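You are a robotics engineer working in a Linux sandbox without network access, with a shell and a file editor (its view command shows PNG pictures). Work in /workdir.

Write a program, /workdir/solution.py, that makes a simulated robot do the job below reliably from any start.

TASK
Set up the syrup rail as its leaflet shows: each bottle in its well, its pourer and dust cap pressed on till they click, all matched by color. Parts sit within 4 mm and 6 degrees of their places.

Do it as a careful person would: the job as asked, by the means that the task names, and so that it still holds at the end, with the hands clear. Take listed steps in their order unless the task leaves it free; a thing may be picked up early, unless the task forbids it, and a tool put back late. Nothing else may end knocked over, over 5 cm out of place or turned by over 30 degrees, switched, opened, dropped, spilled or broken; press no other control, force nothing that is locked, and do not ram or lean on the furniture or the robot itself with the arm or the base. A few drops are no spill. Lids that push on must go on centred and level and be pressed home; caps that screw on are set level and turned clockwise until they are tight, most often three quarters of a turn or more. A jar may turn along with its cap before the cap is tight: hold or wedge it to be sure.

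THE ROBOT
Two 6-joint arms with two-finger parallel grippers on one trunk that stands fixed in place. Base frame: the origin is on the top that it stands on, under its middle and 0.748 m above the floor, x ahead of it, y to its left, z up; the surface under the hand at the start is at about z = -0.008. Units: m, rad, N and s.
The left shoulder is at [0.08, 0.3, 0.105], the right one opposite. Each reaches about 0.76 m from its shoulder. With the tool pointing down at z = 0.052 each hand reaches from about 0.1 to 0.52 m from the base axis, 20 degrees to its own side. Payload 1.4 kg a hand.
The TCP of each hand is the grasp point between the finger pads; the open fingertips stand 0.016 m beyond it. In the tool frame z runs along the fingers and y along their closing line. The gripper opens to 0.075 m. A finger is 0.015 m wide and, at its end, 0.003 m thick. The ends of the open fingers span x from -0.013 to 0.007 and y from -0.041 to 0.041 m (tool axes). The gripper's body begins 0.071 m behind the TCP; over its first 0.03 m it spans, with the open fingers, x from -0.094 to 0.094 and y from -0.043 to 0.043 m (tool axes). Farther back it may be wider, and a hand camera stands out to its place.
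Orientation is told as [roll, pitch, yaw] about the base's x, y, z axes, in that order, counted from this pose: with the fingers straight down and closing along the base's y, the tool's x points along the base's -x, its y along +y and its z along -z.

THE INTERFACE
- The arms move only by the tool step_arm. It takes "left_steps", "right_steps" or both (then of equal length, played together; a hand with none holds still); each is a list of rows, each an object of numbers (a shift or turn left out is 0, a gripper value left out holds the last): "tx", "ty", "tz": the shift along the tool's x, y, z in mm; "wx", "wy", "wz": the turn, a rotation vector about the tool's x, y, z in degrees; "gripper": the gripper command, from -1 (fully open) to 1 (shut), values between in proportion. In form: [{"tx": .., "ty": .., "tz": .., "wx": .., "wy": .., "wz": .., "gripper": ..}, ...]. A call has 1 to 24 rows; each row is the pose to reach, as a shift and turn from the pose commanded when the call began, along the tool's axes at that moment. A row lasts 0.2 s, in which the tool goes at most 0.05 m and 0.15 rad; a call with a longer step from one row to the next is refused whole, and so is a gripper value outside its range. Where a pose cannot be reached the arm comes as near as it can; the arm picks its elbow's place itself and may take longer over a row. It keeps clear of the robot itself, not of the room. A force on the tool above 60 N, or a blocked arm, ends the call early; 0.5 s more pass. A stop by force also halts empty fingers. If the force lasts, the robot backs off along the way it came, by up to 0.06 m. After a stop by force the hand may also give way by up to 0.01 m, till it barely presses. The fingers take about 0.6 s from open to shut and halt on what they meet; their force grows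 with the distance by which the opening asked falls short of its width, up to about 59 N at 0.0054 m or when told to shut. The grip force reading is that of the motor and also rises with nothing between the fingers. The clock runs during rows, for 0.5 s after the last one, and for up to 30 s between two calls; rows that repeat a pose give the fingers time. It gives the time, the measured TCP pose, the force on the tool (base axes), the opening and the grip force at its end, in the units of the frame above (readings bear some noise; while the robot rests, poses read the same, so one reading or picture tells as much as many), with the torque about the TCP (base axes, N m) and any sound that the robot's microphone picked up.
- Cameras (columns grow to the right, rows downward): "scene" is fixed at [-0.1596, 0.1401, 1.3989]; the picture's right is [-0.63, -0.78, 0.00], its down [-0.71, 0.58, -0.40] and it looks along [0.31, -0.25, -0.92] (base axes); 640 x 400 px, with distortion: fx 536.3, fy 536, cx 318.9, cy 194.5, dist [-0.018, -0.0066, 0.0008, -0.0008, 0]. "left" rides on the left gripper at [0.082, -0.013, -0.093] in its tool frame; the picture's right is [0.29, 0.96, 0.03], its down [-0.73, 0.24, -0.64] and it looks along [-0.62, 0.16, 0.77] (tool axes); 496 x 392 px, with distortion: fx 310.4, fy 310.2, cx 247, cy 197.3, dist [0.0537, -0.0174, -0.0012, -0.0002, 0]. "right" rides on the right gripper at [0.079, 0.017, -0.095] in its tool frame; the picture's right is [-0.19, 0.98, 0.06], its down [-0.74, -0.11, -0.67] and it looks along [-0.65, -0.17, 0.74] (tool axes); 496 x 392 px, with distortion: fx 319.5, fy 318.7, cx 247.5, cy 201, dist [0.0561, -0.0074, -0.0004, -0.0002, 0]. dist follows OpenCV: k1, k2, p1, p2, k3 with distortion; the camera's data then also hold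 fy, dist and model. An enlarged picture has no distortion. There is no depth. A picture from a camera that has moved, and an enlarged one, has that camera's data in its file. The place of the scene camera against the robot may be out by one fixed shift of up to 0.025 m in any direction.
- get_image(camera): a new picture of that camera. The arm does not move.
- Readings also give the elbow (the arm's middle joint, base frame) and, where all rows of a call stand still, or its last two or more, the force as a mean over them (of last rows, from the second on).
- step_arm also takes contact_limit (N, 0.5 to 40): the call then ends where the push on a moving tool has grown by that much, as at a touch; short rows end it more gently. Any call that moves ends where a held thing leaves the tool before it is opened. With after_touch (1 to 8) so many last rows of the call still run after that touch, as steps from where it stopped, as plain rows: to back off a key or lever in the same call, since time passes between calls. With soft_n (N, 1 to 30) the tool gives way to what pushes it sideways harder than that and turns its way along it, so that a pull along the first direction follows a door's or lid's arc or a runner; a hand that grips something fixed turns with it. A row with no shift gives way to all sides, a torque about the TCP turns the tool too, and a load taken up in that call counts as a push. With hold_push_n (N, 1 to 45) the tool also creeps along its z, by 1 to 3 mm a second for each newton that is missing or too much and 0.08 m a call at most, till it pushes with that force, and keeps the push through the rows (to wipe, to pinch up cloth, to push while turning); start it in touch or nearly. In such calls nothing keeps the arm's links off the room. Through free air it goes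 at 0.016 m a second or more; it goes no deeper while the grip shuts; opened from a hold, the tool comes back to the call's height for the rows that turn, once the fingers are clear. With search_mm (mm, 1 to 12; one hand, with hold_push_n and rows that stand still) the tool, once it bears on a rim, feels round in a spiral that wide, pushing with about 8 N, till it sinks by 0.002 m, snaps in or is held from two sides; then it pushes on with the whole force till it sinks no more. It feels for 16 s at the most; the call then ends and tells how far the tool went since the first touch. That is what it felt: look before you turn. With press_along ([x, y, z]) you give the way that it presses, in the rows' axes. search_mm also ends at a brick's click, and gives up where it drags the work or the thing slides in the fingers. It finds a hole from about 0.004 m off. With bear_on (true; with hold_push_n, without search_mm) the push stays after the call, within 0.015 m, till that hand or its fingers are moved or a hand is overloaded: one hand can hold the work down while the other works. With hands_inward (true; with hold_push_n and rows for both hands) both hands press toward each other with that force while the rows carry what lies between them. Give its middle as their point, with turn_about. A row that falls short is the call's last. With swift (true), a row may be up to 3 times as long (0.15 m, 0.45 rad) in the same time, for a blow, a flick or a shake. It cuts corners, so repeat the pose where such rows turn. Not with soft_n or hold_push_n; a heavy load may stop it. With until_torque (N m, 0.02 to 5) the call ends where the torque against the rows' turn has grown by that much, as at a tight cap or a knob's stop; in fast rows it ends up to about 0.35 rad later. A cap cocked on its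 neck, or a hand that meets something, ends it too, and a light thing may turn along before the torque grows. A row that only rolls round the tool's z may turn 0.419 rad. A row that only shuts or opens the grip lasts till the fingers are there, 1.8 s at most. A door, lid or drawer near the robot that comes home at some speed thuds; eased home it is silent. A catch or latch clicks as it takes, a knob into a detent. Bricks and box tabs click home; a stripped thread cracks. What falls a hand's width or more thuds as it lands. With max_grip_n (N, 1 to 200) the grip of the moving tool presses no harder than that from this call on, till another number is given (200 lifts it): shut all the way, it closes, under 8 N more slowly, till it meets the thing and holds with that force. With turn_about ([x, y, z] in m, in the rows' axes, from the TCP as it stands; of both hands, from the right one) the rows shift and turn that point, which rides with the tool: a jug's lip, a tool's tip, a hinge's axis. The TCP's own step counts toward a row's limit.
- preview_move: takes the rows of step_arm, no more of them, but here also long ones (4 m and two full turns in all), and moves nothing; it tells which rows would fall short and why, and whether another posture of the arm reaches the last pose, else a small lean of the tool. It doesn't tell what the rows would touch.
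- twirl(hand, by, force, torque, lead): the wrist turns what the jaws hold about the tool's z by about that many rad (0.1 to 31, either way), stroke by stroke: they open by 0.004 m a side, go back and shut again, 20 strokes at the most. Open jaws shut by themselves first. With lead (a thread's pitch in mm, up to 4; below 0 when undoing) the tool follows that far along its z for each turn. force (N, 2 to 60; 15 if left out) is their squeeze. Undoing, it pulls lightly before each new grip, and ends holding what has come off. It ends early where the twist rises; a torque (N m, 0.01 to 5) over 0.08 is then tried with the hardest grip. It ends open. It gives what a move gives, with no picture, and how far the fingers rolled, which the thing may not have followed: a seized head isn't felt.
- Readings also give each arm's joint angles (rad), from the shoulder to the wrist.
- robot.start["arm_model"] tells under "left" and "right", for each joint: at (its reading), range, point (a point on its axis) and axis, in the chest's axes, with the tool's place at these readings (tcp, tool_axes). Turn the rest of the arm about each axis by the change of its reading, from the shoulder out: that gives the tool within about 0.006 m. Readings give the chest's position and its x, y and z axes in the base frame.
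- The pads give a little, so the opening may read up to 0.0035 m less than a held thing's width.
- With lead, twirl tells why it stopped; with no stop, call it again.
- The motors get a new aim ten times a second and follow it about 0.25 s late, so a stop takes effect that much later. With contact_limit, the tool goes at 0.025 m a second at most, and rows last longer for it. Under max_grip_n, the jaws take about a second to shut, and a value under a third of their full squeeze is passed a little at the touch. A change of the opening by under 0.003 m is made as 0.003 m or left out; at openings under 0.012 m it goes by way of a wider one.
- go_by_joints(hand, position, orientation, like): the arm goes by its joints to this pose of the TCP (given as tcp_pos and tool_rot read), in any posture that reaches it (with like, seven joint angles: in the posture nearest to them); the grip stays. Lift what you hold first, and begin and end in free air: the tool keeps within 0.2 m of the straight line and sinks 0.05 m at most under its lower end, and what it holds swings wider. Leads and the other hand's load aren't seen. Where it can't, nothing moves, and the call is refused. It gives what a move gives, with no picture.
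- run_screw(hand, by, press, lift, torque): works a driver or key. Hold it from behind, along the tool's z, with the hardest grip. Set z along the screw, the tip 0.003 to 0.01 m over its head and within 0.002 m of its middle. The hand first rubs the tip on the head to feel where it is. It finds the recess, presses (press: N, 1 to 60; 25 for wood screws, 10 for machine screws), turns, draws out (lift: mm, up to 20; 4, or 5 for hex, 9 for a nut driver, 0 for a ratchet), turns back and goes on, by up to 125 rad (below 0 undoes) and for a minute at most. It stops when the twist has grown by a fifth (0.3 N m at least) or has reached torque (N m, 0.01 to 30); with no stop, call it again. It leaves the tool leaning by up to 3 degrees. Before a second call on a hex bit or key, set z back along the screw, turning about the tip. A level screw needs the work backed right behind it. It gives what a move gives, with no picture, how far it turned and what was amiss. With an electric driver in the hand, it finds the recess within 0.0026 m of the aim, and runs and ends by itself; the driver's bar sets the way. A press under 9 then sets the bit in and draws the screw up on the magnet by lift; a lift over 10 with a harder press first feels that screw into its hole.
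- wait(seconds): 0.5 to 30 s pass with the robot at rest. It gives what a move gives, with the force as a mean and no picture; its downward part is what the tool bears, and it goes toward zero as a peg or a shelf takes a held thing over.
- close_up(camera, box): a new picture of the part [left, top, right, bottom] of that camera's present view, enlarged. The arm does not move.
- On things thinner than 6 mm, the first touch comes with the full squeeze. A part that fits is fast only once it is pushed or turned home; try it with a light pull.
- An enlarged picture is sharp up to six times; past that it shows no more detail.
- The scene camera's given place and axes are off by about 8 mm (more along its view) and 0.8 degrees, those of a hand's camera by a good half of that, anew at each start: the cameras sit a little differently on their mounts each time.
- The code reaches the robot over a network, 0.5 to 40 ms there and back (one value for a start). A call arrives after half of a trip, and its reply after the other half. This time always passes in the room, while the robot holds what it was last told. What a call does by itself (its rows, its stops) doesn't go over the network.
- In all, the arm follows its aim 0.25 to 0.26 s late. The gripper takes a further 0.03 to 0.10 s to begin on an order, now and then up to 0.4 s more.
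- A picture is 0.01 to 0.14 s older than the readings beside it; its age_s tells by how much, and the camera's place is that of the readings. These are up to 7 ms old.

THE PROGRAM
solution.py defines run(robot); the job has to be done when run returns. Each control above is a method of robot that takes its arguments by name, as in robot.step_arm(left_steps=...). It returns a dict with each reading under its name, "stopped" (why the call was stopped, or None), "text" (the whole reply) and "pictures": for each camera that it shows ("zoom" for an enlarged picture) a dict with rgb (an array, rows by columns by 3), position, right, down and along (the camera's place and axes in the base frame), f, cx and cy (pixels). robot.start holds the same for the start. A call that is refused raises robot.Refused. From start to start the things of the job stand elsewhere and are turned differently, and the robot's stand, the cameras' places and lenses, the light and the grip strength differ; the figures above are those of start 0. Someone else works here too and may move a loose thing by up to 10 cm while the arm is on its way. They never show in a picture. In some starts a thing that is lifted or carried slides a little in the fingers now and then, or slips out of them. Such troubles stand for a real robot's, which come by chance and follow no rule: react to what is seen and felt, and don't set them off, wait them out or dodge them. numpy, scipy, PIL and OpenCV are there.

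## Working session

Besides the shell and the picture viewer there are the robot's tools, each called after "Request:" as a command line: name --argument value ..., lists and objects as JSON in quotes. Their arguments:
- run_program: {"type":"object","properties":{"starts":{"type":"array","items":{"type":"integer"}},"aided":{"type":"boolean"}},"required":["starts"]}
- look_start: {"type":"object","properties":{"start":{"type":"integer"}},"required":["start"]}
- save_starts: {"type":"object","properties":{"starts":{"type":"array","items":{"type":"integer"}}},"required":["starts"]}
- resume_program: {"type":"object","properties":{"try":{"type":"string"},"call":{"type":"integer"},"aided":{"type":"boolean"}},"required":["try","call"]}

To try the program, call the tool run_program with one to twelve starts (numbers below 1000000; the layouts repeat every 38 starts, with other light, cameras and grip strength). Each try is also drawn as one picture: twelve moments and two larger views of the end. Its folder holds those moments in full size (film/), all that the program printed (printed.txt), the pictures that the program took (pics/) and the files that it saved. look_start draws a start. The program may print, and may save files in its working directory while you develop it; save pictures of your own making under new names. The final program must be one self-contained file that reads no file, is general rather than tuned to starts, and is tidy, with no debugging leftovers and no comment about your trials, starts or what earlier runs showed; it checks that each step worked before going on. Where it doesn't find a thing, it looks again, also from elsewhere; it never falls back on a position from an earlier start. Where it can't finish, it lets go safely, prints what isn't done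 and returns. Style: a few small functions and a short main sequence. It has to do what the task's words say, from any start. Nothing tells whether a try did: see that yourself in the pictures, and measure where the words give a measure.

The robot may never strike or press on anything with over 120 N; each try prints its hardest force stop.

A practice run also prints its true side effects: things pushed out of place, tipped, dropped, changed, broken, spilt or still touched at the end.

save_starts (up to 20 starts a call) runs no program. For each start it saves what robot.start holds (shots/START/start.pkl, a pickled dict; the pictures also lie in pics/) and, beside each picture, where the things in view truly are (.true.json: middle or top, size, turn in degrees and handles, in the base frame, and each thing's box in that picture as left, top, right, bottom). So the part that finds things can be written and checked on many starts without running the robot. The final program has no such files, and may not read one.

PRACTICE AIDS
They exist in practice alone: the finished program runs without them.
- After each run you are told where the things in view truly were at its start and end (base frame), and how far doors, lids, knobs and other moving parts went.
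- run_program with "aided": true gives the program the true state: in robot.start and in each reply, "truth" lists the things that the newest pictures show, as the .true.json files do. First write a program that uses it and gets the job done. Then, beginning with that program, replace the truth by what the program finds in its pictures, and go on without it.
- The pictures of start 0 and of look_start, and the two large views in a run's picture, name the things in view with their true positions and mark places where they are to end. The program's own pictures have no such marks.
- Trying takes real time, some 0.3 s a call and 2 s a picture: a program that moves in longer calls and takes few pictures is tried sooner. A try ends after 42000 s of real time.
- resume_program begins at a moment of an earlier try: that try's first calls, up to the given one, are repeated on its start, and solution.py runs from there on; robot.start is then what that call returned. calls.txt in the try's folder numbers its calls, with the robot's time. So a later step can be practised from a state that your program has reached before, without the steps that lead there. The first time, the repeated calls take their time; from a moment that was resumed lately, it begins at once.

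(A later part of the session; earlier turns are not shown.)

Request:
run_program --starts '[17]' --aided true

```text
start 17: the program crashed; ended at 1 s after 2 calls; force stops 0; side effects: none; picture: runs/016_start17/film.png
truly, at the start (base frame, m): syrup rail middle [0.331, -0.167, 0.019], turned -91.0 degrees; mint bottle middle [0.438, -0.092, 0.018], turned -177.0 degrees; grenadine bottle middle [0.179, 0.168, 0.018], turned -82.0 degrees; honey bottle middle [0.307, 0.042, 0.068], turned -84.0 degrees; curacao bottle middle [0.533, 0.155, 0.02], turned -89.0 degrees; green pourer middle [0.407, -0.575, 0.011], turned 122.0 degrees; green dust cap middle [0.218, -0.603, 0.012], turned -3.0 degrees; red pourer middle [0.392, -0.402, 0.011], turned -43.0 degrees; red dust cap middle [0.208, -0.45, 0.012], turned 29.0 degrees; yellow pourer middle [0.4, -0.652, 0.011], turned 173.0 degrees; yellow dust cap middle [0.215, -0.402, 0.012], turned 24.0 degrees; blue pourer middle [0.452, -0.465, 0.014], turned 168.0 degrees; blue dust cap middle [0.224, -0.558, 0.012], turned 53.0 degrees; pourer board middle [0.287, -0.509, 0.011], turned -90.0 degrees; syrup bottle board middle [0.353, 0.089, 0.005], turned -90.0 degrees; folded green t-shirt middle [0.088, -0.837, 0.007]
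truly, at the end (base frame, m): syrup rail middle [0.331, -0.167, 0.019], turned -91.0 degrees; mint bottle middle [0.438, -0.092, 0.018], turned -177.0 degrees; grenadine bottle middle [0.179, 0.168, 0.018], turned -82.0 degrees; honey bottle middle [0.307, 0.042, 0.068], turned -84.0 degrees; curacao bottle middle [0.533, 0.155, 0.02], turned -89.0 degrees; green pourer middle [0.407, -0.575, 0.011], turned 122.0 degrees; green dust cap middle [0.218, -0.603, 0.012], turned -3.0 degrees; red pourer middle [0.392, -0.402, 0.011], turned -43.0 degrees; red dust cap middle [0.208, -0.45, 0.012], turned 29.0 degrees; yellow pourer middle [0.4, -0.652, 0.011], turned 173.0 degrees; yellow dust cap middle [0.215, -0.402, 0.012], turned 24.0 degrees; blue pourer middle [0.452, -0.465, 0.014], turned 168.0 degrees; blue dust cap middle [0.224, -0.558, 0.012], turned 53.0 degrees; pourer board middle [0.287, -0.509, 0.011], turned -90.0 degrees; syrup bottle board middle [0.353, 0.089, 0.005], turned -90.0 degrees; folded green t-shirt middle [0.088, -0.837, 0.007]
Traceback (most recent call last):
  File "solution.py", line 435, in run
    a.play(a.paced(np.linspace(a.q,q,20),.15),swift=True)
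    ~~~~~~^^^^^^^^^^^^^^^^^^^^^^^^^^^^^^^^^^^^^^^^^^^^^^^
TypeError: Arm.play() got an unexpected keyword argument 'swift'
```

```bash
cd /workdir && grep -v '^ *$' runs/016*/printed.txt | tr -s ' '
```

```text
Traceback (most recent call last):
 File "solution.py", line 435, in run
 a.play(a.paced(np.linspace(a.q,q,20),.15),swift=True)
 ~~~~~~^^^^^^^^^^^^^^^^^^^^^^^^^^^^^^^^^^^^^^^^^^^^^^^
TypeError: Arm.play() got an unexpected keyword argument 'swift'
```

```bash
cd /workdir && sed -i 's/,swift=True)/,0.0)/' src/exp8.py && cat src/kin.py src/arm.py src/exp8.py > solution.py
```

```text
(no output)
```

Request:
run_program --starts '[17]' --aided true

```text
start 17: the program ran to its end; ended at 117 s after 70 calls; force stops 0; side effects: none; picture: runs/017_start17/film.png
truly, at the start (base frame, m): syrup rail middle [0.331, -0.167, 0.019], turned -91.0 degrees; mint bottle middle [0.438, -0.092, 0.018], turned -177.0 degrees; grenadine bottle middle [0.179, 0.168, 0.018], turned -82.0 degrees; honey bottle middle [0.307, 0.042, 0.068], turned -84.0 degrees; curacao bottle middle [0.533, 0.155, 0.02], turned -89.0 degrees; green pourer middle [0.407, -0.575, 0.011], turned 122.0 degrees; green dust cap middle [0.218, -0.603, 0.012], turned -3.0 degrees; red pourer middle [0.392, -0.402, 0.011], turned -43.0 degrees; red dust cap middle [0.208, -0.45, 0.012], turned 29.0 degrees; yellow pourer middle [0.4, -0.652, 0.011], turned 173.0 degrees; yellow dust cap middle [0.215, -0.402, 0.012], turned 24.0 degrees; blue pourer middle [0.452, -0.465, 0.014], turned 168.0 degrees; blue dust cap middle [0.224, -0.558, 0.012], turned 53.0 degrees; pourer board middle [0.287, -0.509, 0.011], turned -90.0 degrees; syrup bottle board middle [0.353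, 0.089, 0.005], turned -90.0 degrees; folded green t-shirt middle [0.088, -0.837, 0.007]
truly, at the end (base frame, m): syrup rail middle [0.249, -0.2, 0.019], turned -93.0 degrees; mint bottle middle [0.438, -0.092, 0.018], turned -177.0 degrees; grenadine bottle middle [0.179, 0.168, 0.018], turned -82.0 degrees; honey bottle middle [0.307, 0.042, 0.068], turned -84.0 degrees; curacao bottle middle [0.533, 0.155, 0.02], turned -89.0 degrees; green pourer middle [0.407, -0.575, 0.011], turned 122.0 degrees; green dust cap middle [0.218, -0.603, 0.012], turned -3.0 degrees; red pourer middle [0.392, -0.402, 0.011], turned -43.0 degrees; red dust cap middle [0.208, -0.45, 0.012], turned 29.0 degrees; yellow pourer middle [0.4, -0.652, 0.011], turned 173.0 degrees; yellow dust cap middle [0.215, -0.402, 0.012], turned 24.0 degrees; blue pourer middle [0.452, -0.465, 0.014], turned 168.0 degrees; blue dust cap middle [0.224, -0.558, 0.012], turned 53.0 degrees; pourer board middle [0.287, -0.509, 0.011], turned -90.0 degrees; syrup rail leaflet middle [0.573, -0.288, 0.127], turned -95.0 degrees; folded green t-shirt middle [0.088, -0.837, 0.007]
```

```bash
cd /workdir && grep -v '^ *$' runs/017*/printed.txt | tr -s ' ' | sed 's/\. / /g; s/\.\]/]/g; s/\.0,/,/g'
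```

```text
== 70 [[-4, -0, -28, -24, -4, -10.0], [9, 11, 9, 21, 9, 8.0]]
[0 0 0] [2.2 1.2 0.5] [ 2 11 -8 0 -3 -2]
[0 0 0] [0.5 0.2 2.1] [ 1 -0 -3 -2 0 -1]
[ 2 -1 0] [ 1.5 1.3 -5.3] [ 7 11 7 -5 6 0]
[ 2 -1 0] [ 0.4 -1.2 4.6] [ -2 -1 -11 3 3 0]
[ 2 -1 -12] [-1.1 0.1 0.1] [-2 -5 2 3 -5 -2]
[ 2 -1 0] [-2.1 0.7 -0.6] [ 0 -9 6 3 -4 -2]
[-1 1 0] [ 1 -0.7 0.6] [-5 3 -1 -5 -6 -0]
[-1 1 0] [-0.6 0.3 -0.4] [10 -1 -1 5 18 4]
[ -1 1 -40] [ 0.3 -1.1 0.9] [-1 2 -5 4 5 1]
[ -1 1 -40] [-0 0.1 -0.8] [ 1 -0 3 -3 2 1]
[0 0 0] [ 0.3 0.7 -0.1] [-0 2 -1 0 -6 -1]
[0 0 0] [0.2 0.8 1 ] [ 1 0 -3 -0 -3 2]
[[-8, -9, -21, -21, -9, -8.0], [3, 8, 17, 15, 6, 6.0]] 35.7
== 60 [[-4, -5, -31, -13, -7, -9.0], [8, 14, 9, 27, 13, 16.0]]
[0 0 0] [-0.2 0.3 0.4] [-0 1 -5 7 -0 6]
[0 0 0] [ 0.2 -0.3 0.9] [-0 2 -5 3 1 -2]
[ 2 -1 0] [ 0.3 -0.1 -0.2] [ 2 4 -2 2 4 1]
[ 2 -1 0] [ 1.4 0.6 -0.2] [ 1 4 -2 -1 -3 1]
[ 2 -1 -12] [-0.6 -1.4 -0.7] [-1 4 -2 3 7 -1]
[ 2 -1 0] [0.7 1.4 1.5] [ 7 3 -9 9 5 4]
[-1 1 0] [0.5 0.5 0.2] [-1 -2 1 -2 -8 -5]
[-1 1 0] [ 0.1 0 -0 ] [-4 -2 2 -2 -9 -5]
[ -1 1 -40] [-0.6 0.1 -0.1] [-1 1 -4 8 -2 0]
[ -1 1 -40] [-0.2 -0.3 -0.9] [ 1 2 1 -1 6 2]
[0 0 0] [-0.9 0.2 -1.6] [ 2 -2 6 -1 5 2]
[0 0 0] [ 0.2 0.3 -0.1] [ 1 0 0 -0 1 -1]
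[[-7, -15, -23, -24, -11, -6.0], [5, 9, 19, 15, 10, 11.0]] 62.5
== 15 [[-5, -13, -17, -15, -11, -5.0], [9, 10, 13, 12, 7, 11.0]]
[0 0 0] [-0.1 0.9 -1.1] [ 5 1 3 -2 3 5]
[0 0 0] [-0 0.7 0.1] [ 5 -5 4 -4 4 4]
[ 2 -1 0] [ 0.2 -0 2 ] [-0 0 -8 7 -2 -6]
[ 2 -1 0] [-0.3 0.6 -0.7] [ 0 1 2 -0 -3 -2]
[ 2 -1 -12] [ 0.1 -0.5 0.1] [-4 -2 1 -2 -2 3]
[ 2 -1 0] [-0.6 -0.5 -1.2] [-3 0 4 -2 -1 1]
[-1 1 0] [ 0.9 -1 -0.2] [-2 2 -0 -4 3 3]
[-1 1 0] [ 0.1 1.1 -0.1] [ 2 -0 1 -0 -3 0]
[ -1 1 -40] [-0.1 -0.6 -0 ] [-1 4 -4 4 0 -8]
[ -1 1 -40] [-0.2 1.5 -1.7] [ 6 5 3 -2 1 1]
[0 0 0] [-0.9 1.2 0.8] [ 4 -1 -2 7 2 5]
[0 0 0] [-0 0.7 0.8] [ 1 -2 -1 2 -2 6]
[[-9, -14, -18, -14, -10, -12.0], [2, 9, 13, 9, 7, 7.0]] 89.6
== 25 [[-4, -15, -13, -22, -11, -6.0], [7, 9, 21, 8, 7, 11.0]]
[0 0 0] [ 0.3 -0.4 -2.3] [-2 4 5 -7 -3 2]
[0 0 0] [ 0.4 0.3 -0.9] [ 1 2 2 -2 -1 2]
[ 2 -1 0] [-0.3 0.8 -0.6] [ 5 -1 3 -0 7 1]
[ 2 -1 0] [ 0.5 1.1 -0.6] [ 4 -1 3 -1 -1 -4]
[ 2 -1 -12] [-0.6 -0.4 -0.6] [-3 -0 3 -2 -2 1]
[ 2 -1 0] [ 0.3 -0.8 -0.1] [-1 -3 4 -8 1 1]
[-1 1 0] [-0.7 0.4 2.1] [ 0 -1 -7 10 1 -0]
[-1 1 0] [-1.9 1.4 -2.1] [-1 1 5 5 -2 -1]
[ -1 1 -40] [ 0.1 0.6 -0 ] [-1 2 -2 4 -4 5]
[ -1 1 -40] [ 0.1 -1 -0 ] [-1 1 -1 -3 3 5]
[0 0 0] [ 2.5 -1.5 1.9] [ 1 0 -5 -7 -2 -4]
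[0 0 0] [-1.8 2.3 -0.2] [ 1 -9 9 2 -1 -0]
[[-5, -12, -20, -19, -8, -8.0], [5, 11, 11, 14, 5, 7.0]] 117.0
```

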